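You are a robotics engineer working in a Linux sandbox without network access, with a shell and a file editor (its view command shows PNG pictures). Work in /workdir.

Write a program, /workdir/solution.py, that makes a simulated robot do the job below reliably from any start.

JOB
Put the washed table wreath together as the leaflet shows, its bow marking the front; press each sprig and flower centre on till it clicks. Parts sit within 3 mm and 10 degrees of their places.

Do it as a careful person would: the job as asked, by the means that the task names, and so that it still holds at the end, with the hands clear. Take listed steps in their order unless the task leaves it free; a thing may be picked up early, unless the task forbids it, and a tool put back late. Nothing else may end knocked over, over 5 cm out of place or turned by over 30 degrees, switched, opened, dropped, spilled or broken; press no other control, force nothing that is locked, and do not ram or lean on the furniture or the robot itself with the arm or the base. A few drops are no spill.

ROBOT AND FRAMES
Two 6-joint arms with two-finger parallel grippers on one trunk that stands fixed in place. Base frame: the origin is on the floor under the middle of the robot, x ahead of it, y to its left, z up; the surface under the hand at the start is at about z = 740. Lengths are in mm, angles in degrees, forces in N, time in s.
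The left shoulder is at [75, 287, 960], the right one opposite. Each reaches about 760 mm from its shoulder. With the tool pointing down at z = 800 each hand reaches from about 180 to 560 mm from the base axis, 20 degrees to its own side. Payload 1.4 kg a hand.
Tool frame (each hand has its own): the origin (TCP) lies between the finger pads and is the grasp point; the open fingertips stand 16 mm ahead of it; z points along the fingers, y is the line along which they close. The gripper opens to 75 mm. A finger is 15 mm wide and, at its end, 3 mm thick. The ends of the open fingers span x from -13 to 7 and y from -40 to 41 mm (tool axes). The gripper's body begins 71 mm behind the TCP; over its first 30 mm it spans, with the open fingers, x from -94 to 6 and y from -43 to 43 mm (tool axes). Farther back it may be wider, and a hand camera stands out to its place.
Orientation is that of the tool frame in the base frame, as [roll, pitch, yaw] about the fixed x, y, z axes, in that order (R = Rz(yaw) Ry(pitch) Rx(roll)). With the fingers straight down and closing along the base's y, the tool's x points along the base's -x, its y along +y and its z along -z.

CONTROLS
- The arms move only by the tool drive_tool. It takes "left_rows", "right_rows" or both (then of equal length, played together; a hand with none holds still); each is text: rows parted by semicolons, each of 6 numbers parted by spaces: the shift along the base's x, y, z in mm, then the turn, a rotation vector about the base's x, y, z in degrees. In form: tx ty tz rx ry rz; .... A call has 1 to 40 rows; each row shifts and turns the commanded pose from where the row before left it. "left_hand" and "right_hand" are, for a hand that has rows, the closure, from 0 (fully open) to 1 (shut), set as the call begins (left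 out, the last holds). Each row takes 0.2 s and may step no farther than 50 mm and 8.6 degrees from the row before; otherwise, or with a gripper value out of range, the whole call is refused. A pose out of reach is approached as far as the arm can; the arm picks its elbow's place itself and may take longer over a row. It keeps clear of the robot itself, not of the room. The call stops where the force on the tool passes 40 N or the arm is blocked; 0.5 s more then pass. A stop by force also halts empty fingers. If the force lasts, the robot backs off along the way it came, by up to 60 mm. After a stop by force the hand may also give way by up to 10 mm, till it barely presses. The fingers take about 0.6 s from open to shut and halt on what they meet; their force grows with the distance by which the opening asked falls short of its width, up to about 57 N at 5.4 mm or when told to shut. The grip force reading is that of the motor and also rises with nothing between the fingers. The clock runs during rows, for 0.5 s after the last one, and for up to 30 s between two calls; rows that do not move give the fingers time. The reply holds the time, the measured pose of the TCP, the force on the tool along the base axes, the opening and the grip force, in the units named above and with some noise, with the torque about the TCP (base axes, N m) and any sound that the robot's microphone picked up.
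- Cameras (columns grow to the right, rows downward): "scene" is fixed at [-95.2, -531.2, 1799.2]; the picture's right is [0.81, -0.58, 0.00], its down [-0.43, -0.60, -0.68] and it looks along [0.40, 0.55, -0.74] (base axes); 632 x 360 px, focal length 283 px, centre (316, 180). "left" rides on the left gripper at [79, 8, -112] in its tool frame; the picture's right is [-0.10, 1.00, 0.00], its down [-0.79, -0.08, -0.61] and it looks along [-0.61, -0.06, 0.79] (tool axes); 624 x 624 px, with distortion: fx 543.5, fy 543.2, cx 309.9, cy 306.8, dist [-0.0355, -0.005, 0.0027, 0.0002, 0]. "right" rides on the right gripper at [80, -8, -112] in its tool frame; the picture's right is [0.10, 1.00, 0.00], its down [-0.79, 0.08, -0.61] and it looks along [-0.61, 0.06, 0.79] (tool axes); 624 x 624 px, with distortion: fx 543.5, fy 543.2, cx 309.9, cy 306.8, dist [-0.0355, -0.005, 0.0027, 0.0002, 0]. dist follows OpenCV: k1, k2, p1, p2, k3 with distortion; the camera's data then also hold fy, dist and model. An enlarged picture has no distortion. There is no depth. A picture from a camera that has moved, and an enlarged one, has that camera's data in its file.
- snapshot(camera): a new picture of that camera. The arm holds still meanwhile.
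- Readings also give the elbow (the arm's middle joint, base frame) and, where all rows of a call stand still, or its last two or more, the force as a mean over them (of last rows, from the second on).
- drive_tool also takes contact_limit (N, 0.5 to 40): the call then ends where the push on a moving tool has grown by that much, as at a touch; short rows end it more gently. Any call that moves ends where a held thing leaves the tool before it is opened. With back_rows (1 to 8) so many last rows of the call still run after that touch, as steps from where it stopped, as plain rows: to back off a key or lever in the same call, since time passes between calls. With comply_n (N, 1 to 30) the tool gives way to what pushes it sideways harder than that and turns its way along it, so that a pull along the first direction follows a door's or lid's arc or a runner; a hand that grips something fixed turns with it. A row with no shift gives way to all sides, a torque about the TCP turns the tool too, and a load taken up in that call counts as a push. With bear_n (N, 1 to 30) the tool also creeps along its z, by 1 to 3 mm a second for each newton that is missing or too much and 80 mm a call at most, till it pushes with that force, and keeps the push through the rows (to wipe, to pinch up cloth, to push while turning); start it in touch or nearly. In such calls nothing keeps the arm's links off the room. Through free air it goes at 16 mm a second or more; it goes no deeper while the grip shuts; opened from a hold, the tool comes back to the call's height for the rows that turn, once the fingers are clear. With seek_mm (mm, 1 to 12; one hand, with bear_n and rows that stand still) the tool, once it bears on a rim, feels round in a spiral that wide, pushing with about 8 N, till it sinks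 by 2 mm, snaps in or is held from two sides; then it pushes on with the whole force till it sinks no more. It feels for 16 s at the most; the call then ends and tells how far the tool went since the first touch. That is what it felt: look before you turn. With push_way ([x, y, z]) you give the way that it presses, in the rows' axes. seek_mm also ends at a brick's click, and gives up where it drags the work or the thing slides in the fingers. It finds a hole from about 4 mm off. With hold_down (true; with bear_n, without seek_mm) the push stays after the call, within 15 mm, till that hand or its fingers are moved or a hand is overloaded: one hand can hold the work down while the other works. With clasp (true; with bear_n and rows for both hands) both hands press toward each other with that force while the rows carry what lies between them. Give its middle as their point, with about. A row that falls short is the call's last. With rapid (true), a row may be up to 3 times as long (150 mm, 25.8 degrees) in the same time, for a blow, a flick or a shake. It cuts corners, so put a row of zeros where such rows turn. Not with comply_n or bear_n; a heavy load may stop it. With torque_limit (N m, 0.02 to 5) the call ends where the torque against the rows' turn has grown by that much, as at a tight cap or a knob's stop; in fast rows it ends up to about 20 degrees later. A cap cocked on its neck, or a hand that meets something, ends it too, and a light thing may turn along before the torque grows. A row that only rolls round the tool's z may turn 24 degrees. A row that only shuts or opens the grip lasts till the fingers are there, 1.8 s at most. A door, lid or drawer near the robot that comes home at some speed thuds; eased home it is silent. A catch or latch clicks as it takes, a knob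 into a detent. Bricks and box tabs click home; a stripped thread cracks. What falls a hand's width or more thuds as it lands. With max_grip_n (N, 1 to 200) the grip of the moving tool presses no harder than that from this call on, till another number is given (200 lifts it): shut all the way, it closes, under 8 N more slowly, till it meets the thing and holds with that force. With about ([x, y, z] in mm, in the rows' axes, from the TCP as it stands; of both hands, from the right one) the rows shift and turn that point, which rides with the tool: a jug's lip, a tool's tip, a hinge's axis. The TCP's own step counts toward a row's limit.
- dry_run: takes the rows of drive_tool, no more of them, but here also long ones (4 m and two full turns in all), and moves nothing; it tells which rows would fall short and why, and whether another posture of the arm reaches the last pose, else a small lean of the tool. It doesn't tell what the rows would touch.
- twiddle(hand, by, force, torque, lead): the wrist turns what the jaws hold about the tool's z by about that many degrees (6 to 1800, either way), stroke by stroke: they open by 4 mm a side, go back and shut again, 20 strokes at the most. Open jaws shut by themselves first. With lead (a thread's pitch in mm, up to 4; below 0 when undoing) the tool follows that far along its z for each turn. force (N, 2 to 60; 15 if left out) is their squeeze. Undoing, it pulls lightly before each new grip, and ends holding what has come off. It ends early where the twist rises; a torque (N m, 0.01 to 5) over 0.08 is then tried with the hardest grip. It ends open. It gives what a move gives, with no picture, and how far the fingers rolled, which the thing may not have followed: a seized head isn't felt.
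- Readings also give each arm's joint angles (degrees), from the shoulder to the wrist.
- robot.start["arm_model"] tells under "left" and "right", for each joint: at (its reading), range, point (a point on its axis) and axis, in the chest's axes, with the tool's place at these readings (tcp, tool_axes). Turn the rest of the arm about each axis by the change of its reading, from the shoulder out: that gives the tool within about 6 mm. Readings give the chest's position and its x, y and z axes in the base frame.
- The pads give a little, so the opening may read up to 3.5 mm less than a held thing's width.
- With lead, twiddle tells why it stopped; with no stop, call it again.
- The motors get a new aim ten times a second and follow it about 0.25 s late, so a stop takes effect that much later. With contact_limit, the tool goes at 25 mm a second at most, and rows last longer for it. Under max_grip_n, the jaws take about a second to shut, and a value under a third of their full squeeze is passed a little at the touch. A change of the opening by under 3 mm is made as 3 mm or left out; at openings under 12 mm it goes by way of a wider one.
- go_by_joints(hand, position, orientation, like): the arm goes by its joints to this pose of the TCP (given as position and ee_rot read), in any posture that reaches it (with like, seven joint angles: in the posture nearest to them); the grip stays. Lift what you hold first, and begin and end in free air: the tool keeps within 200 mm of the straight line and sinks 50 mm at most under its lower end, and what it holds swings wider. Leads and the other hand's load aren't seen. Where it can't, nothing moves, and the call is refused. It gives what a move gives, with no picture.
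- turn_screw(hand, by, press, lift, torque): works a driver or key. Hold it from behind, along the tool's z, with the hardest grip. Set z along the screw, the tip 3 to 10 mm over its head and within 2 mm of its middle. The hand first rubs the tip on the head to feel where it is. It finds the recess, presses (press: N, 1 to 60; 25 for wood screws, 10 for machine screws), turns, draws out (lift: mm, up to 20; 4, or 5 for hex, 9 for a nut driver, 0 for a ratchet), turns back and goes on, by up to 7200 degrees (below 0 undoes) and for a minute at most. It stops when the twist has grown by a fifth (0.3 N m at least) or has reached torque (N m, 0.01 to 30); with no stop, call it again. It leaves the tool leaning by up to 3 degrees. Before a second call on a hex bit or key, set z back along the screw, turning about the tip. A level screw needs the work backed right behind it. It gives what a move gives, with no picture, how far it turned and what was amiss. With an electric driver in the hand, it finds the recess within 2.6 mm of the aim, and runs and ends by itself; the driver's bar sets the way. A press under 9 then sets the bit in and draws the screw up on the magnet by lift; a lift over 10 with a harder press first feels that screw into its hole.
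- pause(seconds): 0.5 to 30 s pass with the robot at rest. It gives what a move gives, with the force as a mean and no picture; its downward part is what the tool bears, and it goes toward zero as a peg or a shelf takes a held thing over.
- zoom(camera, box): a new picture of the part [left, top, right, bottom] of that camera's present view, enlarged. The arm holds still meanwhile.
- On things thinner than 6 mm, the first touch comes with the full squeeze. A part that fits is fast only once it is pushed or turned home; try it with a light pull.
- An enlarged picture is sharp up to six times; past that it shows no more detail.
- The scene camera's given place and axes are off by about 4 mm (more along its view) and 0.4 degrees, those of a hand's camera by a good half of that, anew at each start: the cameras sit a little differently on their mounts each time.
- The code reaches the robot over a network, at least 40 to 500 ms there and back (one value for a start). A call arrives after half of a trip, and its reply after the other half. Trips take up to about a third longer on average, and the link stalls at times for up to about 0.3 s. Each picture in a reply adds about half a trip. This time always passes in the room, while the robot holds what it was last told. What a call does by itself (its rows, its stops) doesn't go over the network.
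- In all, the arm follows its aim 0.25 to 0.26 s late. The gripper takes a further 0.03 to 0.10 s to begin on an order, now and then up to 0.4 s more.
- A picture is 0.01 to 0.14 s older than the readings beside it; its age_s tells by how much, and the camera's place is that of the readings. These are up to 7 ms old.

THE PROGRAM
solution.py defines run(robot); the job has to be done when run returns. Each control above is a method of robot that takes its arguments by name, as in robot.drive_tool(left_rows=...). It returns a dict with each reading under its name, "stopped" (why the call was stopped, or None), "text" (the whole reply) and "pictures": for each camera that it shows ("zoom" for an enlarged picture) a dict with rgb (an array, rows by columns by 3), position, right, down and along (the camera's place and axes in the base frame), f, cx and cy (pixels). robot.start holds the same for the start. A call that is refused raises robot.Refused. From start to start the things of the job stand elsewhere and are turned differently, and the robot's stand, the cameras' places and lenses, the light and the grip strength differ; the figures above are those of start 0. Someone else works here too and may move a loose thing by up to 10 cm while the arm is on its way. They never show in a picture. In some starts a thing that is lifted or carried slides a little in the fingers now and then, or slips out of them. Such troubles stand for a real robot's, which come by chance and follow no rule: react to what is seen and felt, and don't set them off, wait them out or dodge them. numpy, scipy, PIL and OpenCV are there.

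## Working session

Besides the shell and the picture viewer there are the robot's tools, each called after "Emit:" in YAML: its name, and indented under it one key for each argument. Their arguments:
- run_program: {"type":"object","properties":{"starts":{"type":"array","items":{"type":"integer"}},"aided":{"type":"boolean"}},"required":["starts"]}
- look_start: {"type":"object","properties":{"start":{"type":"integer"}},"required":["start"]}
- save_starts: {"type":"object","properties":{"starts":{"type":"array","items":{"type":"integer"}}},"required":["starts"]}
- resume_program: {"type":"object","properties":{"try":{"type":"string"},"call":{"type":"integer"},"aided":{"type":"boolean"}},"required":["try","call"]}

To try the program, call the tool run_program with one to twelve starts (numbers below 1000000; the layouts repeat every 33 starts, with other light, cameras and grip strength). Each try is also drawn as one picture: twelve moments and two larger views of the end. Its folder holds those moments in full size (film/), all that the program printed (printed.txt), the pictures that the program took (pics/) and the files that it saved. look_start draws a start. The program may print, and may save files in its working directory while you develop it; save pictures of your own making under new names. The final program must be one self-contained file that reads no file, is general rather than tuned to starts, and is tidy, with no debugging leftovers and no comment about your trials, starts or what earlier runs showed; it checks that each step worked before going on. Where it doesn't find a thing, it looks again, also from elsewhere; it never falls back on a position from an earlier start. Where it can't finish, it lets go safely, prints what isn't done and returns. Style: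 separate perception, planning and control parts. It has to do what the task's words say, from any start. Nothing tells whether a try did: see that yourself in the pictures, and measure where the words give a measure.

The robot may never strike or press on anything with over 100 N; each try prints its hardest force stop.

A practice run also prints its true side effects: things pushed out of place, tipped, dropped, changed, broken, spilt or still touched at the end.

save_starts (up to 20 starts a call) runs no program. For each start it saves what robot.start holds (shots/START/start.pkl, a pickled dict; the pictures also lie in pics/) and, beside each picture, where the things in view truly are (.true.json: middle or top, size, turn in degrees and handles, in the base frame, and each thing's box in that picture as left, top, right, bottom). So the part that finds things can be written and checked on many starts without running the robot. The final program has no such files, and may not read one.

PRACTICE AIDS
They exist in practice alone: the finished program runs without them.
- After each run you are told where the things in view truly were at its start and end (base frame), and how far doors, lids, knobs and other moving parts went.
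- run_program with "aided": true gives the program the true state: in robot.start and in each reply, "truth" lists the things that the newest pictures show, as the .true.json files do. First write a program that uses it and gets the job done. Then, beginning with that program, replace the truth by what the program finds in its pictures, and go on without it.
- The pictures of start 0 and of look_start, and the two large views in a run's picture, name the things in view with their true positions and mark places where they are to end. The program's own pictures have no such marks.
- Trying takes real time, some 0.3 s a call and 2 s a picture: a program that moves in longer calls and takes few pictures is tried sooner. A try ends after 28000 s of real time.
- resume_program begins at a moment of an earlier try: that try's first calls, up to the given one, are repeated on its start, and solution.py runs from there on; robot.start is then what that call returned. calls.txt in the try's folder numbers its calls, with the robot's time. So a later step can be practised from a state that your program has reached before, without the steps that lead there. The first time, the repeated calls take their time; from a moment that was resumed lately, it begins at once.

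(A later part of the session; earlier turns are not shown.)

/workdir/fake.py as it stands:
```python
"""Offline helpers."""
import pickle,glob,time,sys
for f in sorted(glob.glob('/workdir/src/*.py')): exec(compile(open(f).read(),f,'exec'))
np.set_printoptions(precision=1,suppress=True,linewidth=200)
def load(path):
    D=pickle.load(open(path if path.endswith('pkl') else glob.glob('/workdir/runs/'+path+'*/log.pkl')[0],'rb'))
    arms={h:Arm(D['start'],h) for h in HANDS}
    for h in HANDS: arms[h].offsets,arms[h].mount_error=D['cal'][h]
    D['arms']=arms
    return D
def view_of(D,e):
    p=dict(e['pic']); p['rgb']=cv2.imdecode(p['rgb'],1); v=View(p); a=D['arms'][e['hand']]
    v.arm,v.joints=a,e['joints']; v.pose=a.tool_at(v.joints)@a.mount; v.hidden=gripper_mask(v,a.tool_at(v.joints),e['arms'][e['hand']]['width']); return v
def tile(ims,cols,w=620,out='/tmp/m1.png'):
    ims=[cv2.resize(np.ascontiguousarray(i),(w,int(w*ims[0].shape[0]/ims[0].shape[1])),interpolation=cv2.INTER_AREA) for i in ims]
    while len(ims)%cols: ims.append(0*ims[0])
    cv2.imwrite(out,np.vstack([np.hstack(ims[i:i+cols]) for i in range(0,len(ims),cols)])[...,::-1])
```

```bash
cd /workdir && ls && wc -l src/*.py dev.py fake.py && cat src/00_head.py src/10_geometry.py src/20_model.py
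```

```text
body.py
dev.py
fake.py
mk.sh
mont.py
old
pics
runs
shots
solution.py
src
start0
   11 src/00_head.py
  273 src/10_geometry.py
  190 src/20_model.py
  195 src/30_ring.py
  122 src/50_routes.py
  118 src/70_control.py
   78 src/80_job.py
   37 dev.py
   17 fake.py
 1041 total
"""Puts the table wreath together: candle, berry sprigs, leaf sprigs, flowers, flower centres."""

from dataclasses import dataclass
from functools import lru_cache

import cv2
import numpy as np
from scipy.ndimage import map_coordinates
from scipy.optimize import least_squares
from scipy.spatial.transform import Rotation

# ======================================================================================
# GEOMETRY (mm and degrees; a pose is a 4 x 4 matrix, and most helpers take stacks)
# ======================================================================================

X, Y, Z = np.eye(3)
HANDS = ("left", "right")


def unit(v):
    v = np.asarray(v, float)
    return v / np.maximum(np.linalg.norm(v, axis=-1, keepdims=True), 1e-9)


def norm(v):
    return np.linalg.norm(v, axis=-1)


def heading(deg):
    a = np.radians(deg)
    return np.stack([np.cos(a), np.sin(a), np.zeros_like(a)], -1)


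def bearing(v):
    return np.degrees(np.arctan2(v[..., 1], v[..., 0]))


def angle_between(a, b):
    return np.degrees(np.arccos(np.clip((unit(a) * unit(b)).sum(-1), -1, 1)))


def turn(axis, deg):
    """Rotation matrices about one axis."""
    x, y, z = unit(axis)
    cross = np.array([[0, -z, y], [z, 0, -x], [-y, x, 0]])
    a = np.radians(np.asarray(deg, float))[..., None, None]
    return np.eye(3) + np.sin(a) * cross + (1 - np.cos(a)) * (cross @ cross)


def from_rotvec(v):
    return Rotation.from_rotvec(v, degrees=True).as_matrix()


def to_rotvec(matrix):
    return Rotation.from_matrix(matrix).as_rotvec(degrees=True)


def pose(position=(0, 0, 0), rotation=np.eye(3)):
    position, rotation = np.asarray(position, float), np.asarray(rotation, float)
    out = np.zeros(np.broadcast_shapes(position.shape[:-1], rotation.shape[:-2]) + (4, 4))
    out[..., :3, :3], out[..., :3, 3], out[..., 3, 3] = rotation, position, 1
    return out


def inverse(frame):
    back = np.swapaxes(frame[..., :3, :3], -1, -2)
    return pose(-(back @ frame[..., :3, 3:])[..., 0], back)


def apply(frame, points):
    """Points (n, 3) or one point, given in a frame (or in each of a stack), in the outer frame."""
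    points = np.asarray(points, float)
    if points.ndim == 1:
        return frame[..., :3, :3] @ points + frame[..., :3, 3]
    return points @ np.swapaxes(frame[..., :3, :3], -1, -2) + frame[..., None, :3, 3]


def shifted(frame, step):
    return pose(frame[..., :3, 3] + step, frame[..., :3, :3])


def nudged(frame, six):
    """The frame shifted and turned by six numbers in its own axes."""
    return frame @ pose(six[:3], from_rotvec(six[3:6]))


def axis_frame(origin, axis, x_hint=X):
    """A frame with its z along the axis."""
    z = unit(axis)
    x = x_hint if abs(z @ unit(x_hint)) < 0.99 else np.roll(x_hint, 1)
    x = unit(x - z * (x @ z))
    return pose(origin, np.stack([x, np.cross(z, x), z], -1))


def tool_down(yaw, pitch=0.0, lean=0.0):
    """Fingers down, the camera's side facing away from yaw; pitch tips the fingers toward yaw."""
    return turn(Z, yaw) @ turn(X, lean) @ turn(Y, -np.asarray(pitch, float)) @ np.diag([-1.0, 1.0, -1.0])


class Kinematics:
    """Closed-form kinematics of one arm: yaw, three parallel pitches, wrist yaw and roll."""

    JOINTS = [0, 1, 3, 4, 5, 6]
    STRAIGHT = np.array([0.0, 0.0, 90.0, 0.0, 90.0, 0.0])

    def __init__(self, start, hand):
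        model = start["arm_model"][hand]
        chest = pose(start["chest position"], np.array(start["chest axes"]).T)
        at = np.array(model["at"])[self.JOINTS]
        axes = unit(np.array(model["axis"])[self.JOINTS])
        points = np.array(model["point"], float)[self.JOINTS]
        tool = pose(model["tcp"], Rotation.from_matrix(np.array(model["tool_axes"]).T).as_matrix())
        self.start_tool = chest @ tool
        self.limits = np.array(model["range"])[self.JOINTS]
        moved = pose()
        for i in range(6):
            spin = turn(axes[i], self.STRAIGHT[i] - at[i])
            step = pose(points[i] - spin @ points[i], spin)
            points[i], axes[i] = apply(moved, points[i]), moved[:3, :3] @ axes[i]
            moved = moved @ step
        self.signs = np.sign([axes[0, 2], 1, 1, 1, axes[4, 2], axes[5, 0]])
        self.base = apply(chest, [points[0, 0], points[0, 1], points[1, 2]])
        self.shoulder = (points[1, 0] - points[0, 0]) * X
        self.upper, self.fore = (points[2] - points[1]) * [0, 0, 1], (points[3] - points[2]) * [1, 0, 1]
        self.wrist = (points[4, 0] - points[3, 0]) * X
        self.tool_offset = ((moved @ tool)[:3, 3] - points[3] - self.wrist) * [1, 0, 1]
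        self.tool_axes = np.array([[0.0, 0, 1], [0, 1, 0], [-1, 0, 0]])

    def chain(self, joints):
        """The tool's pose, and the shoulder, elbow, wrist pitch and wrist yaw points."""
        a = (np.asarray(joints, float) - self.STRAIGHT) * self.signs
        plane = turn(Z, a[..., 0])
        pitch = np.cumsum(a[..., 1:4], -1)
        links = [plane @ turn(Y, pitch[..., i]) for i in range(3)]
        points = [self.base + plane @ self.shoulder]
        for link, vector in zip(links, (self.upper, self.fore, self.wrist)):
            points.append(points[-1] + link @ vector)
        hand = links[2] @ turn(Z, a[..., 4]) @ turn(X, a[..., 5])
        return pose(points[-1] + hand @ self.tool_offset, hand @ self.tool_axes), np.stack(points, -2)

    def forward(self, joints):
        return self.chain(joints)[0]

    def inverse(self, tool):
        """Joint angles for the pose; NaN where it lies beyond the arm's length."""
        hand = tool[..., :3, :3] @ self.tool_axes.T
        wrist = tool[..., :3, 3] - hand @ self.tool_offset - self.base
        yaw = bearing(wrist)
        local = turn(Z, -yaw) @ hand
        swing = np.degrees(np.arcsin(np.clip(local[..., 1, 0], -1, 1)))
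        pitch = np.degrees(np.arctan2(-local[..., 2, 0], local[..., 0, 0]))
        roll = np.degrees(np.arctan2(-local[..., 1, 2], local[..., 1, 1]))
        out = norm(wrist[..., :2]) - self.shoulder[0] - self.wrist[0] * np.cos(np.radians(pitch))
        up = wrist[..., 2] + self.wrist[0] * np.sin(np.radians(pitch))
        upper, fore, span = norm(self.upper), norm(self.fore), np.hypot(out, up)
        with np.errstate(invalid="ignore"):
            bend = np.degrees(np.arccos((span**2 - upper**2 - fore**2) / (2 * upper * fore)))
            lift = np.degrees(np.arccos((span**2 + upper**2 - fore**2) / (2 * upper * span)))
        shoulder = np.degrees(np.arctan2(out, up)) - lift
        elbow = bend - np.degrees(np.arctan2(self.fore[0], self.fore[2]))
        return np.stack([yaw, shoulder, elbow, pitch - shoulder - elbow, swing, roll], -1) * self.signs + self.STRAIGHT

    def margin(self, joints):
        """Degrees to the nearest joint limit, the stretched elbow included."""
        low = self.limits[:, 0].copy()
        low[2] = max(low[2], 22.0)
        low[4] = max(low[4], 14.0)
        high = np.minimum(self.limits[:, 1], [180, 180, 180, 180, 166, 180])
        return np.nan_to_num(np.minimum(joints - low, high - joints).min(-1), nan=-99.0)

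    def jacobian(self, joints):
        """The tool's shift (mm) and turn (degrees) per degree of each joint."""
        here, there = self.forward(joints), self.forward(joints + 0.01 * np.eye(6))
        return np.hstack([there[:, :3, 3] - here[:3, 3], to_rotvec(there[:, :3, :3] @ here[:3, :3].T)]).T / 0.01


class View:
    """One picture with its lens and the pose that the camera is believed to have."""

    def __init__(self, picture):
        self.rgb = np.asarray(picture["rgb"])
        axes = np.array([picture["right"], picture["down"], picture["along"]], float).T
        self.stated = pose(picture["position"], Rotation.from_matrix(axes).as_matrix())
        self.pose = self.stated
        self.focal = np.array([picture["f"], picture.get("fy", picture["f"])], float)
        self.middle = np.array([picture["cx"], picture["cy"]], float) - 0.5
        self.distortion = np.array(picture.get("dist", np.zeros(5)), float)
        self.size = np.array(self.rgb.shape[1::-1])

    @property
    def eye(self):
        return self.pose[:3, 3]

    def project(self, points, camera=None):
        camera = self.pose if camera is None else camera
        local = (np.asarray(points, float) - camera[:3, 3]) @ camera[:3, :3]
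        depth = np.maximum(local[..., 2], 1.0)
        x, y = np.clip(local[..., 0] / depth, -1.6, 1.6), np.clip(local[..., 1] / depth, -1.6, 1.6)
        k1, k2, p1, p2, k3 = self.distortion
        r2 = x * x + y * y
        gain = 1 + r2 * (k1 + r2 * (k2 + r2 * k3))
        bent = np.stack([x * gain + 2 * p1 * x * y + p2 * (r2 + 2 * x * x),
                         y * gain + p1 * (r2 + 2 * y * y) + 2 * p2 * x * y], -1)
        return bent * self.focal + self.middle

    def ray(self, pixels):
        pixels = np.asarray(pixels, float)
        matrix = np.array([[self.focal[0], 0, self.middle[0]], [0, self.focal[1], self.middle[1]], [0, 0, 1]])
        flat = cv2.undistortPoints(pixels.reshape(-1, 1, 2), matrix, self.distortion).reshape(-1, 2)
        return unit(np.c_[flat, np.ones(len(flat))] @ self.pose[:3, :3].T).reshape(pixels.shape[:-1] + (3,))

    def on_level(self, pixels, height):
        ray = self.ray(pixels)
        return self.eye + ray * ((height - self.eye[2]) / np.minimum(ray[..., 2], -1e-3))[..., None]

    def scale(self, point):
        """Pixels per millimetre at the point."""
        return self.focal[0] / max((point - self.eye) @ self.pose[:3, 2], 1.0)

    def inside(self, pixels, border=0):
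        return ((pixels >= border) & (pixels <= self.size - 1 - border)).all(-1)


def sample(image, pixels):
    return map_coordinates(image, [pixels[..., 1], pixels[..., 0]], order=1, mode="nearest")


def grid(*axes):
    """All combinations of the given values, one array for each axis."""
    return [values.ravel() for values in np.meshgrid(*[np.asarray(a, float) for a in axes], indexing="ij")]


def between(first, second, count):
    """Poses on the straight way from one pose to another, without the first."""
    shares = np.linspace(0, 1, count + 1)[1:, None]
    swing = to_rotvec(second[:3, :3] @ first[:3, :3].T)
    return pose(first[:3, 3] + shares * (second[:3, 3] - first[:3, 3]), from_rotvec(shares * swing) @ first[:3, :3])


class Solid:
    """A box, or a cylinder along z, given by its middle and its half sizes."""

    def __init__(self, frame, half, is_round=False):
        self.back, self.half, self.is_round = inverse(frame), np.array(half, float), is_round
        reach = np.abs(frame[:3, :3]) @ self.half
        self.low, self.high = frame[:3, 3] - reach, frame[:3, 3] + reach

    def distance(self, points):
        beyond = np.abs(apply(self.back, points))
        if self.is_round:
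            beyond = np.stack([np.hypot(beyond[:, 0], beyond[:, 1]), beyond[:, 2]], -1)
        beyond = beyond - self.half[-beyond.shape[1]:]
        return norm(np.maximum(beyond, 0)) + np.minimum(beyond.max(1), 0)


def cylinder_solid(frame, x, y, low, high, radius):
    return Solid(frame @ pose([x, y, (low + high) / 2]), (radius, radius, (high - low) / 2), True)


def box_solid(frame, xs, ys, zs):
    bounds = np.array([xs, ys, zs], float)
    return Solid(frame @ pose(bounds.mean(1)), (bounds[:, 1] - bounds[:, 0]) / 2)


def clearance(centres, radii, solids, limit=25.0):
    """For each set of balls (sets, balls, 3), the least gap to the solids, up to the limit."""
    gaps = np.full(centres.shape[:2], float(limit))
    if not gaps.size:
        return np.zeros(len(centres))
    reach = np.broadcast_to(radii, gaps.shape[1:])[:, None] + limit
    low, high = centres.min(0) - reach, centres.max(0) + reach
    for solid in solids:
        near = np.flatnonzero(((low < solid.high) & (high > solid.low)).all(1))
        if len(near):
            found = solid.distance(centres[:, near].reshape(-1, 3)).reshape(len(centres), -1)
            gaps[:, near] = np.minimum(gaps[:, near], found - (reach[near, 0] - limit))
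    return gaps.min(1)


def ball_gap(centres, radii, other_centres, other_radii):
    """The least gap between two sets of balls; either may be a stack of sets."""
    squared = ((centres**2).sum(-1)[..., :, None] + (other_centres**2).sum(-1)[..., None, :]
               - 2 * centres @ np.swapaxes(other_centres, -1, -2))
    return (np.sqrt(np.maximum(squared, 0)) - radii[:, None] - other_radii).min((-1, -2))


# ======================================================================================
# MODEL: the things of the job, the arms, and what is known of the table
# ======================================================================================

TABLE_Z = 740.0
TRAY_Z = 744.0

# The ring's frame lies on the floor under its middle, with x toward the bow.
PLATE_RADIUS, PLATE_TOP = 121.0, 751.0
PEG_CIRCLE = 88.0
RING_TOP = 767.0
PEG_TOP, PEG_RADIUS = 779.0, 2.4
STEM_RADIUS, FLANGE_Z, FLANGE_RADIUS, STEM_TOP = 3.4, 803.0, 8.0, 818.0

# What the leaflet shows on the twelve pegs, anticlockwise from the bow as seen from above.
LEAFLET = ("berry", "purple", "leaf", "berry", "pink", "leaf") * 2
PEGS = PEG_CIRCLE * heading(15.0 + 30.0 * np.arange(12))
STEMS = (1, 4, 7, 10)

FAMILY = {"candle": "candle", "berry": "sprig", "leaf": "sprig", "pink": "flower", "purple": "flower", "centre": "centre"}

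# The firm body of each part, as cylinders (bottom, top, radius) on its axis.
SHAPES = {"candle": ((0, 90, 25), (90, 107, 4)), "sprig": ((0, 14, 6.5), (14, 61, 16)),
          "flower": ((0, 8, 24),), "centre": ((0, 16, 9),)}

# The robot's own bench and mast.
STAND = [box_solid(pose(), (-150, 175), (-450, 450), (800, 890)), box_solid(pose(), (-110, 60), (-60, 60), (890, 1700))]


def peg_cylinders(index):
    """One peg as rows of x, y, bottom, top, radius."""
    x, y, _ = PEGS[index]
    if index not in STEMS:
        return [(x, y, RING_TOP, PEG_TOP, PEG_RADIUS)]
    return [(x, y, RING_TOP, FLANGE_Z - 0.2, STEM_RADIUS), (x, y, FLANGE_Z - 0.2, FLANGE_Z, FLANGE_RADIUS),
            (x, y, FLANGE_Z, STEM_TOP, PEG_RADIUS)]


def cylinder_points(cylinder, count=16):
    x, y, low, high, radius = cylinder
    rim = radius * heading(np.arange(count) * 360.0 / count) + [x, y, 0]
    return np.vstack([rim + low * Z, rim + high * Z])


@dataclass(eq=False)
class Part:
    """A loose or fitted part; its frame lies in the middle of its underside, with z along its axis."""
    kind: str
    frame: np.ndarray

    @property
    def family(self):
        return FAMILY[self.kind]

    @property
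    def shape(self):
        return SHAPES[self.family]

    @property
    def length(self):
        return self.shape[-1][1]

    @property
    def axis(self):
        return self.frame[:3, 2]

    @property
    def middle(self):
        return apply(self.frame, self.length / 2 * Z)

    @property
    def upright(self):
        return self.axis[2] > 0.7

    def solids(self):
        return [cylinder_solid(self.frame, 0, 0, *piece) for piece in self.shape]

    def hull(self):
        """Points on the part's rims and walls, in its own frame."""
        return np.vstack([cylinder_points((0, 0, low + inset, high - inset, radius), 12) for low, high, radius in self.shape
                          for inset in np.arange(0, (high - low) / 2 - 3, 14)])


def finger_corners(width, side):
    """Corner points (tool frame) of the thin front and of the thick root of one finger."""
    def slab(z, x_low, thickness):
        return [(x, side * (width / 2 + y), z) for x in (x_low, 6.5) for y in (0, thickness)]
    waist = slab(-18, -39, 8)
    return np.array(slab(16, -6.5, 3) + waist, float), np.array(waist + slab(-50, -86, 28) + slab(-72, -86, 28), float)


@lru_cache(maxsize=None)
def gripper_balls(hand, width):
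    """The gripper with its camera as balls in the tool frame: centres and radii."""
    balls = []
    for z, x_low, radius, count in ((14.5, -8, 1.5, 4), (11, -12, 1.7, 5), (7, -16, 2, 5), (2, -21, 2.3, 5), (-4, -27, 2.7, 6),
                                    (-10, -33, 3.2, 6), (-17, -41, 4.2, 6), (-25, -50, 6, 6), (-35, -64, 9, 5),
                                    (-47, -84, 13, 5), (-60, -88, 14, 5)):
        balls += [(x, side * (width / 2 + radius), z, radius) for x in np.linspace(x_low + radius, 7.5 - radius, count) for side in (-1, 1)]
    balls += [(x, y, -85, 15) for x in (-80, -56, -32, -9) for y in (-30, 0, 30)]
    balls += [(-44, 0, z, 37) for z in (-118, -148, -178)]
    aside = 8 if hand == "left" else -8
    balls += [(x, aside * x / 85, -123, 7) for x in range(0, 70, 11)] + [(85, aside, -122, 20)]
    return np.array(balls, float)[:, :3], np.array(balls, float)[:, 3]


class Arm:
    """What is known of one arm. Joint angles are always given as the motors read them."""

    def __init__(self, start, hand):
        self.hand = hand
        self.kinematics = Kinematics(start, hand)
        self.stated_mount = inverse(self.kinematics.start_tool) @ View(start["pictures"][hand]).stated
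        self.offsets, self.mount_error = np.zeros(6), np.zeros(6)
        self.held, self.in_hand = None, None
        self.take_in(start)

    def take_in(self, reply):
        rotation = Rotation.from_euler("xyz", reply[self.hand + "_ee_rot"], degrees=True).as_matrix()
        self.joints = self.kinematics.inverse(pose(reply[self.hand + "_position"], rotation))
        self.width = reply[self.hand + "_width"]
        self.force = np.array(reply[self.hand + "_force"])
        if self.held:
            self.held.frame = self.tool @ self.in_hand

    def tool_at(self, joints):
        return self.kinematics.forward(joints + self.offsets)

    def solve(self, tool):
        return self.kinematics.inverse(tool) - self.offsets

    def margin(self, joints):
        return self.kinematics.margin(joints)

    @property
    def tool(self):
        return self.tool_at(self.joints)

    @property
    def mount(self):
        return nudged(self.stated_mount, self.mount_error)

    def link_balls(self, joints):
        """The forearm and the wrist as balls."""
        tool, points = self.kinematics.chain(joints + self.offsets)
        elbow, pitch, swing = points[..., 1:2, :], points[..., 2:3, :], points[..., 3:4, :]
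        outer = np.cross(tool[..., None, :3, 2], unit(np.cross(pitch - elbow, pitch - points[..., :1, :])))
        forearm = elbow + (pitch - elbow) * np.linspace(0, 1, 6)[:, None]
        return np.concatenate([forearm, swing, swing + 45 * unit(outer), swing - 45 * unit(outer)], -2), np.full(9, 46.0)

    def balls(self, joints, width, load=None):
        """The arm and its gripper as balls, with the points (tool frame) of a load."""
        centres, radii = gripper_balls(self.hand, round(width))
        if load is not None:
            centres, radii = np.vstack([centres, load]), np.r_[radii, np.zeros(len(load))]
        links, link_radii = self.link_balls(joints)
        return np.concatenate([apply(self.tool_at(joints), centres), links], -2), np.r_[radii, link_radii]

    def load(self):
        return apply(self.in_hand, self.held.hull()) if self.held else None

    def solids(self, joints=None):
        """The arm as an obstacle, with what it holds."""
        joints = self.joints if joints is None else joints
        tool, side = self.tool_at(joints), self.width / 2
        found = [box_solid(tool, (-42, 10), (-side - 12, side + 12), (-20, 19)), box_solid(tool, (-96, 10), (-side - 32, side + 32), (-72, -20)),
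                 box_solid(tool, (-96, 10), (-48, 48), (-200, -72)), box_solid(tool, (0, 108), (-30, 30), (-145, -99))]
        found += [cylinder_solid(pose(centre), 0, 0, -radius, radius, radius) for centre, radius in zip(*self.link_balls(joints))]
        return found + (Part(self.held.kind, tool @ self.in_hand).solids() if self.held else [])


class World:
    """What is known of the table: the ring, the trays, the loose parts and the fitted ones."""

    def __init__(self):
        self.ring = None
        self.room = []
        self.trays = []
        self.loose = []
        self.fitted = []
        self.surveyed = False

    def solids(self, without=None):
        found = STAND + self.room + [box_solid(pose(), (0, 2000), (-2000, 2000), (0, TABLE_Z if self.surveyed else 858))]
        if self.ring is not None:
            found.append(cylinder_solid(self.ring, 0, 0, TABLE_Z, PLATE_TOP, PLATE_RADIUS))
            found += [cylinder_solid(self.ring, *c) for index in range(12) for c in peg_cylinders(index)]
        return found + [solid for part in self.loose + self.fitted if part is not without for solid in part.solids()]
```

```bash
cd /workdir && cat src/30_ring.py src/50_routes.py
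```

```text
# ======================================================================================
# PERCEPTION: outlines, the ring, and the arms' calibration on it
# ======================================================================================

def fill_hulls(view, point_sets):
    mask = np.zeros(view.rgb.shape[:2], np.uint8)
    for points in point_sets:
        hull = cv2.convexHull(view.project(points).astype(np.float32))
        cv2.fillConvexPoly(mask, np.round(np.clip(hull, -9000, 9000) * 16).astype(np.int32), 1, shift=4)
    return mask


def gripper_mask(view, tool, width, grow=10):
    """Where a hand's own camera sees its gripper."""
    parts = [corners for side in (-1, 1) for corners in finger_corners(width, side)]
    parts.append(np.array([(x, y, z) for x in (-60, 6) for y in (-70, 70) for z in (-95, -68)], float))
    mask = fill_hulls(view, [apply(tool, corners) for corners in parts])
    reach = int(grow * view.focal[0] / 540)
    return cv2.distanceTransform(1 - mask, cv2.DIST_L2, 3) <= reach


def cylinder_outline(view, frame, cylinders, step=2.0):
    """Points (in the frame) on the joint outline of upright cylinders, and its normals in the picture."""
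    eye = apply(inverse(frame), view.eye)
    points, tangents, outwards = [], [], []
    for x, y, low, high, radius in cylinders:
        toward, distance = bearing(eye - [x, y, 0]), np.hypot(eye[0] - x, eye[1] - y)
        half = np.degrees(np.arccos(min(1.0, radius / max(distance, 1e-6))))
        count = int(np.clip(4 * radius / step + 1, 4, 40))
        spread = (np.arange(count) + 0.5) / count
        far, near = toward + half + (360 - 2 * half) * spread, toward - half + 2 * half * spread
        rims = [(far if eye[2] > high else near, high), (near if eye[2] > low else far, low)]
        for angles, level in rims if distance > radius else [(360 * spread, high if eye[2] > high else low)]:
            points.append(radius * heading(angles) + [x, y, level])
            tangents.append(heading(angles + 90))
            outwards.append(heading(angles))
        count = int((high - low) / step)
        for angle in (toward - half, toward + half) if distance > 2 * radius and count else ():
            levels = low + (high - low) * (np.arange(count) + 0.5) / count
            points.append(radius * heading(angle) + [x, y, 0] + levels[:, None] * Z)
            tangents.append(np.tile(Z, (count, 1)))
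            outwards.append(np.tile(heading(angle), (count, 1)))
    points, tangents, outwards = map(np.vstack, (points, tangents, outwards))
    pixels = view.project(apply(frame, points))
    along = view.project(apply(frame, points + 0.1 * tangents)) - pixels
    normals = unit(along[:, ::-1] * [1, -1])
    normals *= np.sign((normals * (view.project(apply(frame, points + 0.1 * outwards)) - pixels)).sum(1))[:, None]
    covered = fill_hulls(view, [apply(frame, cylinder_points(c, 24)) for c in cylinders])
    free = view.inside(pixels, 8) & (sample(covered, pixels + 3 * normals) == 0)
    return points[free], normals[free]


def find_edges(strength, member, pixels, normals, reach, least, blur=1.0):
    """Along each normal, where the strength falls most on leaving the member mask."""
    steps = np.arange(-reach - 2 * blur, reach + 2.01 * blur, 0.5 * blur)
    line = pixels[:, None] + steps[None, :, None] * normals[:, None]
    values, inside = sample(strength, line), sample(member, line) > 0.5
    fall, steps = values[:, :-4] - values[:, 4:], steps[2:-2]
    usable = fall * (inside[:, :-4] | np.c_[inside[:, :2], inside[:, :-6]])
    best = np.clip((usable * np.exp(-0.5 * (steps / (1.2 * reach))**2)).argmax(1), 1, len(steps) - 2)
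    rows = np.arange(len(pixels))
    before, at, after = fall[rows, best - 1], fall[rows, best], fall[rows, best + 1]
    fine = np.clip(0.5 * (before - after) / np.minimum(before - 2 * at + after, -1e-6), -1, 1) * 0.5 * blur
    return pixels + (steps[best] + fine)[:, None] * normals, usable[rows, best] > least


def peg_colour(view):
    """How much greener than red each pixel is, and which pixels have the pegs' green."""
    red, green, blue = cv2.split(cv2.GaussianBlur(view.rgb.astype(np.float32), (0, 0), 0.7))
    return green - red, ((green > 1.15 * red + 3) & (green > 1.3 * blue + 3)).astype(np.float32)


def fit_cylinders(view, frame, cylinders, colour, reaches, slack):
    """The frame moved till the cylinders' outline lies on the coloured edges; slack is how far each
    of its six freedoms may be off. Also gives the edges found and the share of the outline that matched."""
    strength, member = colour
    pivot = pose(np.mean([(c[0], c[1], c[3]) for c in cylinders], axis=0))
    start, change = frame @ pivot, np.zeros(6)
    for reach in reaches:
        points, normals = cylinder_outline(view, frame, cylinders)
        if len(points) < 6:
            return frame, None, 0.0
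        edges, found = find_edges(strength, member, view.project(apply(frame, points)), normals, reach, 5.0)
        if found.sum() < 6:
            return frame, None, 0.0
        points, normals, edges = points[found], normals[found], edges[found]

        def misfit(six):
            moved = nudged(start, six * slack) @ inverse(pivot)
            across = ((view.project(apply(moved, points)) - edges) * normals).sum(1)
            return np.r_[np.sign(across) * np.sqrt(np.log1p((4 * across / reach)**2)), six]
        change = least_squares(misfit, change, method="lm").x
        frame = nudged(start, change * slack) @ inverse(pivot)
    close = np.abs(((view.project(apply(frame, points)) - edges) * normals).sum(1)) < 0.4 * reaches[-1]
    return frame, (points[close], normals[close], edges[close]), close.sum() / len(found)


def top_down(view, height, x_range, y_range, cell):
    """The picture laid flat on a level: cell positions, their pixels, and their colours."""
    xs, ys = np.arange(*x_range, cell), np.arange(*y_range, cell)
    cells = np.stack(np.meshgrid(xs, ys, [height], indexing="ij"), -1)[:, :, 0]
    pixels = view.project(cells).astype(np.float32)
    pixels[((cells - view.eye) @ view.pose[:3, 2]) < 20] = -99
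    return cells, pixels, cv2.remap(view.rgb, pixels, None, cv2.INTER_LINEAR)


def spot_ring(view, hidden):
    """The middle of the dark ring on its pale plate, and how well it matches (0 to 1)."""
    cell = 3.0
    cells, pixels, flat = top_down(view, 757.0, (100, 800), (-400, 500), cell)
    seen = view.inside(pixels) & (sample(hidden.astype(np.uint8), pixels) == 0)
    pale = np.log(flat[..., 2].astype(np.float32) + 12)
    span = np.arange(-42, 43) * cell
    radius = np.hypot(span[:, None], span[None])
    bright = ((radius > 36) & (radius < 64)) | ((radius > 110) & (radius < 118)) | (radius < 22)
    dark = (radius > 76) & (radius < 100)

    def total(image, kernel):
        return cv2.filter2D((image * seen).astype(np.float32), -1, kernel.astype(np.float32), borderType=cv2.BORDER_CONSTANT)
    counts = [np.maximum(total(np.ones_like(pale), k), 1) for k in (bright, dark)]
    means = [total(pale, k) / n for k, n in zip((bright, dark), counts)]
    spread = sum(total(pale**2, k) / n - m**2 for k, n, m in zip((bright, dark), counts, means)) / 2
    gap = np.maximum(means[0] - means[1], 0) / 2
    score = gap**2 / (gap**2 + spread + 0.01) * np.minimum(1, np.minimum(counts[0] / bright.sum(), counts[1] / dark.sum()) / 0.55)
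    best = np.unravel_index(score.argmax(), score.shape)
    return cells[best] * [1, 1, 0], float(score[best])


def match_pegs(view, ring, colour, pegs, shift, spins):
    """Coarse search: the ring's pose that lays most of the pegs on green."""
    points = np.array([(x, y, level) for i in pegs for x, y, low, high, _ in peg_cylinders(i) for level in [(low + high) / 2]])
    between = np.array([turn(Z, 15) @ PEGS[i] + RING_TOP * Z for i in pegs])
    distance = cv2.distanceTransform((colour[1] == 0).astype(np.uint8), cv2.DIST_L2, 3)
    steps = np.arange(-shift, shift + 1, 3)
    offsets = np.stack(np.meshgrid(steps, steps), -1).reshape(-1, 2)
    toward = unit(view.eye - apply(ring, RING_TOP * Z))
    best = (np.inf,)
    for spin in spins:
        for nearer in (-12, 0, 12):
            trial = shifted(ring @ pose(rotation=turn(Z, spin)), nearer * toward)
            pixels = np.round(view.project(apply(trial, np.vstack([points, between])))[None] + offsets[:, None]).astype(int)
            seen = view.inside(pixels)
            pixels = np.clip(pixels, 0, view.size - 1)
            gaps = distance[pixels[..., 1], pixels[..., 0]]
            cost = np.where(seen, np.minimum(gaps, 12), 9)[:, :len(points)].sum(1) + 6 * (seen & (gaps < 1))[:, len(points):].sum(1)
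            if cost.min() < best[0]:
                best = (cost.min(), trial, offsets[cost.argmin()])
    _, trial, offset = best
    swing = view.pose @ pose(rotation=from_rotvec(np.degrees([-offset[1], offset[0], 0] / view.focal[0])))
    wanted = view.project(apply(trial, points)) + offset
    trial = swing @ inverse(view.pose) @ trial @ pose(RING_TOP * Z)
    fine = least_squares(lambda six: np.r_[(view.project(apply(nudged(trial, six), points - RING_TOP * Z)) - wanted).ravel(), 3 * six[3:5]],
                         np.zeros(6), method="lm").x
    return nudged(trial, fine) @ pose(-RING_TOP * Z)


def fit_ring(view, ring, shift=60, spins=np.arange(-8, 9, 2), pegs=range(12)):
    """The ring's pose as this picture shows it, with the matched edges; None if it isn't seen well."""
    colour = peg_colour(view)
    cylinders = [c for i in pegs for c in peg_cylinders(i)]
    ring = match_pegs(view, ring, colour, pegs, shift, spins)
    ring, edges, share = fit_cylinders(view, ring, cylinders, colour, (10, 6, 4, 3, 2.5), np.array([30, 30, 30, 8, 8, 8.0]))
    if edges is None or share < 0.5 or len(edges[0]) < 150:
        return None
    return ring, edges


def bow_votes(view, ring):
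    """How much red lies where the bow would be, for each quarter turn of the ring."""
    red, green, blue = cv2.split(cv2.GaussianBlur(view.rgb.astype(np.float32), (0, 0), 1.0))
    mask = ((red > 2.2 * green) & (red > 1.9 * blue) & (red > 30)).astype(np.float32)
    patch = np.array([(x, y, z) for x in (104, 108, 112) for y in np.arange(-16, 17, 2) for z in (758, 762, 766)], float)
    pixels = [view.project(apply(ring @ pose(rotation=turn(Z, 90 * k)), patch)) for k in range(4)]
    return np.array([(sample(mask, p) * view.inside(p)).mean() for p in pixels])


def calibrate(arms, sightings, ring):
    """Fit the arms' joint zeros, their cameras' seats and the ring's place to sightings of
    (arm, joints, ring as seen from the camera). Gives the ring and each sighting's misfit."""
    probes = np.vstack([PEGS[::3] + PEG_TOP * Z, [[0, 0, 900.0]]])

    def unpack(values):
        for arm, own in zip(arms, values[:24].reshape(2, 12)):
            arm.offsets, arm.mount_error = own[:6], own[6:]
        return ring @ pose([values[24], values[25], 0], turn(Z, values[26]))

    def gaps(values):
        placed = apply(unpack(values), probes)
        return np.array([apply(arm.tool_at(joints) @ arm.mount @ seen, probes) - placed for arm, joints, seen in sightings])

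    expected = np.r_[np.tile([1.0, 0.8, 1.2, 2.0, 1.5, 2.0, 1.5, 1.5, 2.0, 0.2, 0.2, 0.2], 2), 100, 100, 30]
    values = least_squares(lambda v: np.r_[gaps(v).ravel() / 1.6, v / expected], np.zeros(27), loss="soft_l1", f_scale=2.0).x
    return unpack(values), np.sqrt((gaps(values)**2).sum(-1).mean(-1))


# ======================================================================================
# PLANNING: routes through free air, and places to look from
# ======================================================================================

class NoWay(Exception):
    """A step can't be planned, or didn't go as planned."""


TRAVEL_GAP = 14.0
HOME = {"left": pose([270, 300, 985], tool_down(-10)), "right": pose([270, -270, 985], tool_down(15))}
ORIENTATIONS = tool_down(*grid(np.arange(0, 360, 15), np.arange(-30, 76, 12.5), np.arange(-30, 31, 15)))


def gaps_at(arm, joints, solids, width=None, load=None, limit=25.0):
    """How far the arm stays from the solids in each of these postures."""
    centres, radii = arm.balls(joints, arm.width if width is None else width, arm.load() if load is None else load)
    return clearance(centres, radii, solids, limit)


def joint_line(first, second, step=2.0):
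    count = int(np.ceil(np.abs(second - first).max() / step)) + 1
    return first + (second - first) * np.linspace(0, 1, count + 1)[1:, None]


def travel(first, second):
    """A measure for the length of a move between postures."""
    return norm((second - first) * [1, 1, 0.8, 0.6, 0.5, 0.4])


def lifted(arm, joints):
    """Postures above this one, some of them drawn in toward the shoulder."""
    tool = arm.tool_at(joints)
    up, back = grid((35, 70, 110, 160), (0, 40, 90))
    higher = arm.solve(shifted(tool, up[:, None] * Z - back[:, None] * unit((tool[:3, 3] - arm.kinematics.base) * [1, 1, 0])))
    return list(higher[arm.margin(higher) > 2]) + [joints + [0, -step, 0, 0, 0, 0] for step in (8, 18)]


def plan_route(arm, goal, solids):
    """Postures to pass on the way to the goal: straight if that is free, else over the top."""
    gap = min(TRAVEL_GAP, gaps_at(arm, np.array([arm.joints, goal]), solids).min() - 1.0)
    known = {}

    def free(first, second):
        key = (first.tobytes(), second.tobytes())
        if key not in known:
            known[key] = gaps_at(arm, joint_line(first, second), solids, limit=TRAVEL_GAP).min() >= gap
        return known[key]

    if free(arm.joints, goal):
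        return [goal]
    home = arm.solve(HOME[arm.hand])
    outs, ins = lifted(arm, arm.joints), lifted(arm, goal)
    routes = [[via] for via in outs + ins + [home]] + [[a, b] for a in outs + [home] for b in ins + [home]]
    routes += [[a, home, b] for a in outs for b in ins]
    routes = [[arm.joints] + route + [goal] for route in routes]
    for route in sorted(routes, key=lambda r: sum(map(travel, r, r[1:])) + 5 * len(r)):
        if all(map(free, route, route[1:])):
            return route[1:]
    raise NoWay(f"no free route for the {arm.hand} arm")


def viewpoints(arm, target, distances, solids, rows=(-130,), gap=TRAVEL_GAP + 4):
    """Free postures whose camera has the target at these distances and picture rows; also the cameras."""
    distance, row = grid(distances, rows)
    sights = unit(np.c_[0 * row, row, np.full(len(row), 543.0)]) * distance[:, None]
    spots = apply(arm.mount, sights)
    tools = pose(target - np.einsum("oij,sj->osi", ORIENTATIONS, spots), ORIENTATIONS[:, None]).reshape(-1, 4, 4)
    joints = arm.solve(tools)
    joints = joints[arm.margin(joints) > 4]
    joints = joints[gaps_at(arm, joints, solids, limit=gap + 1) > gap]
    return joints, arm.tool_at(joints) @ arm.mount


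def elevation(cameras, target):
    return 90 - angle_between(cameras[..., :3, 3] - target, Z)


def in_short_order(start, postures):
    """The postures in an order that needs little travel."""
    left, ordered = list(postures), []
    while left:
        start = left.pop(int(np.argmin([travel(start, joints) for joints in left])))
        ordered.append(start)
    return ordered


def varied_views(arm, ring, solids, count):
    """Postures that see the ring and differ from each other as much as they can."""
    middle = apply(ring, RING_TOP * Z)
    joints, cameras = viewpoints(arm, middle, (250, 310, 380), solids, rows=(-110,), gap=28)
    joints = joints[(elevation(cameras, middle) > 33) & (arm.margin(joints) > 9) & (np.abs(joints[:, 4] - 90) < 42)]
    chosen = [joints[norm(joints - joints.mean(0)).argmin()]]
    while len(chosen) < count:
        chosen.append(joints[np.min([norm((joints - c) * [1.5, 1, 1, 1, 1, 0.6]) for c in chosen], 0).argmax()])
    return chosen


def seen_by(cameras, points, open_fingers=True):
    """For each hand camera and each point, whether it shows the point beside or between the fingers."""
    local = apply(inverse(cameras), points)
    across, down = np.abs(local[..., 0] / local[..., 2]), local[..., 1] / local[..., 2]
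    return (local[..., 2] > 0) & (down > -0.5) & (((across < 0.5) & (down < -0.2)) | (open_fingers & (across < 0.17) & (down < 0.25)))


def covering_views(arm, cells, solids, most, distances=(270, 350, 440)):
    """Postures from which the cells are all seen steeply, if they can be, and twice."""
    aims = cells[np.linspace(0, len(cells) - 1, min(len(cells), 14)).astype(int)]
    joints, cameras = map(np.concatenate, zip(*[viewpoints(arm, aim, distances, solids, rows=(-190,)) for aim in aims]))
    sight = cameras[:, None, :3, 3] - cells
    worth = seen_by(cameras, cells, not arm.held) * np.clip(unit(sight)[..., 2] - 0.45, 0, 0.45) * np.clip(380 / norm(sight), 0, 1)
    worth *= (1 - np.abs(joints[:, 4] - 90) / 250 - np.abs(joints[:, 5]) / 900)[:, None]
    lacking, chosen = np.ones(len(cells)), []
    while len(chosen) < most:
        best = int((worth @ lacking**2).argmax())
        if chosen and worth[best] @ lacking**2 < 0.004 * len(cells):
            break
        chosen.append(joints[best])
        lacking *= 1 - 1.6 * worth[best]
        worth[norm(cameras[:, :3, 3] - cameras[best, :3, 3]) < 50] = 0
    return in_short_order(arm.joints, chosen)
```

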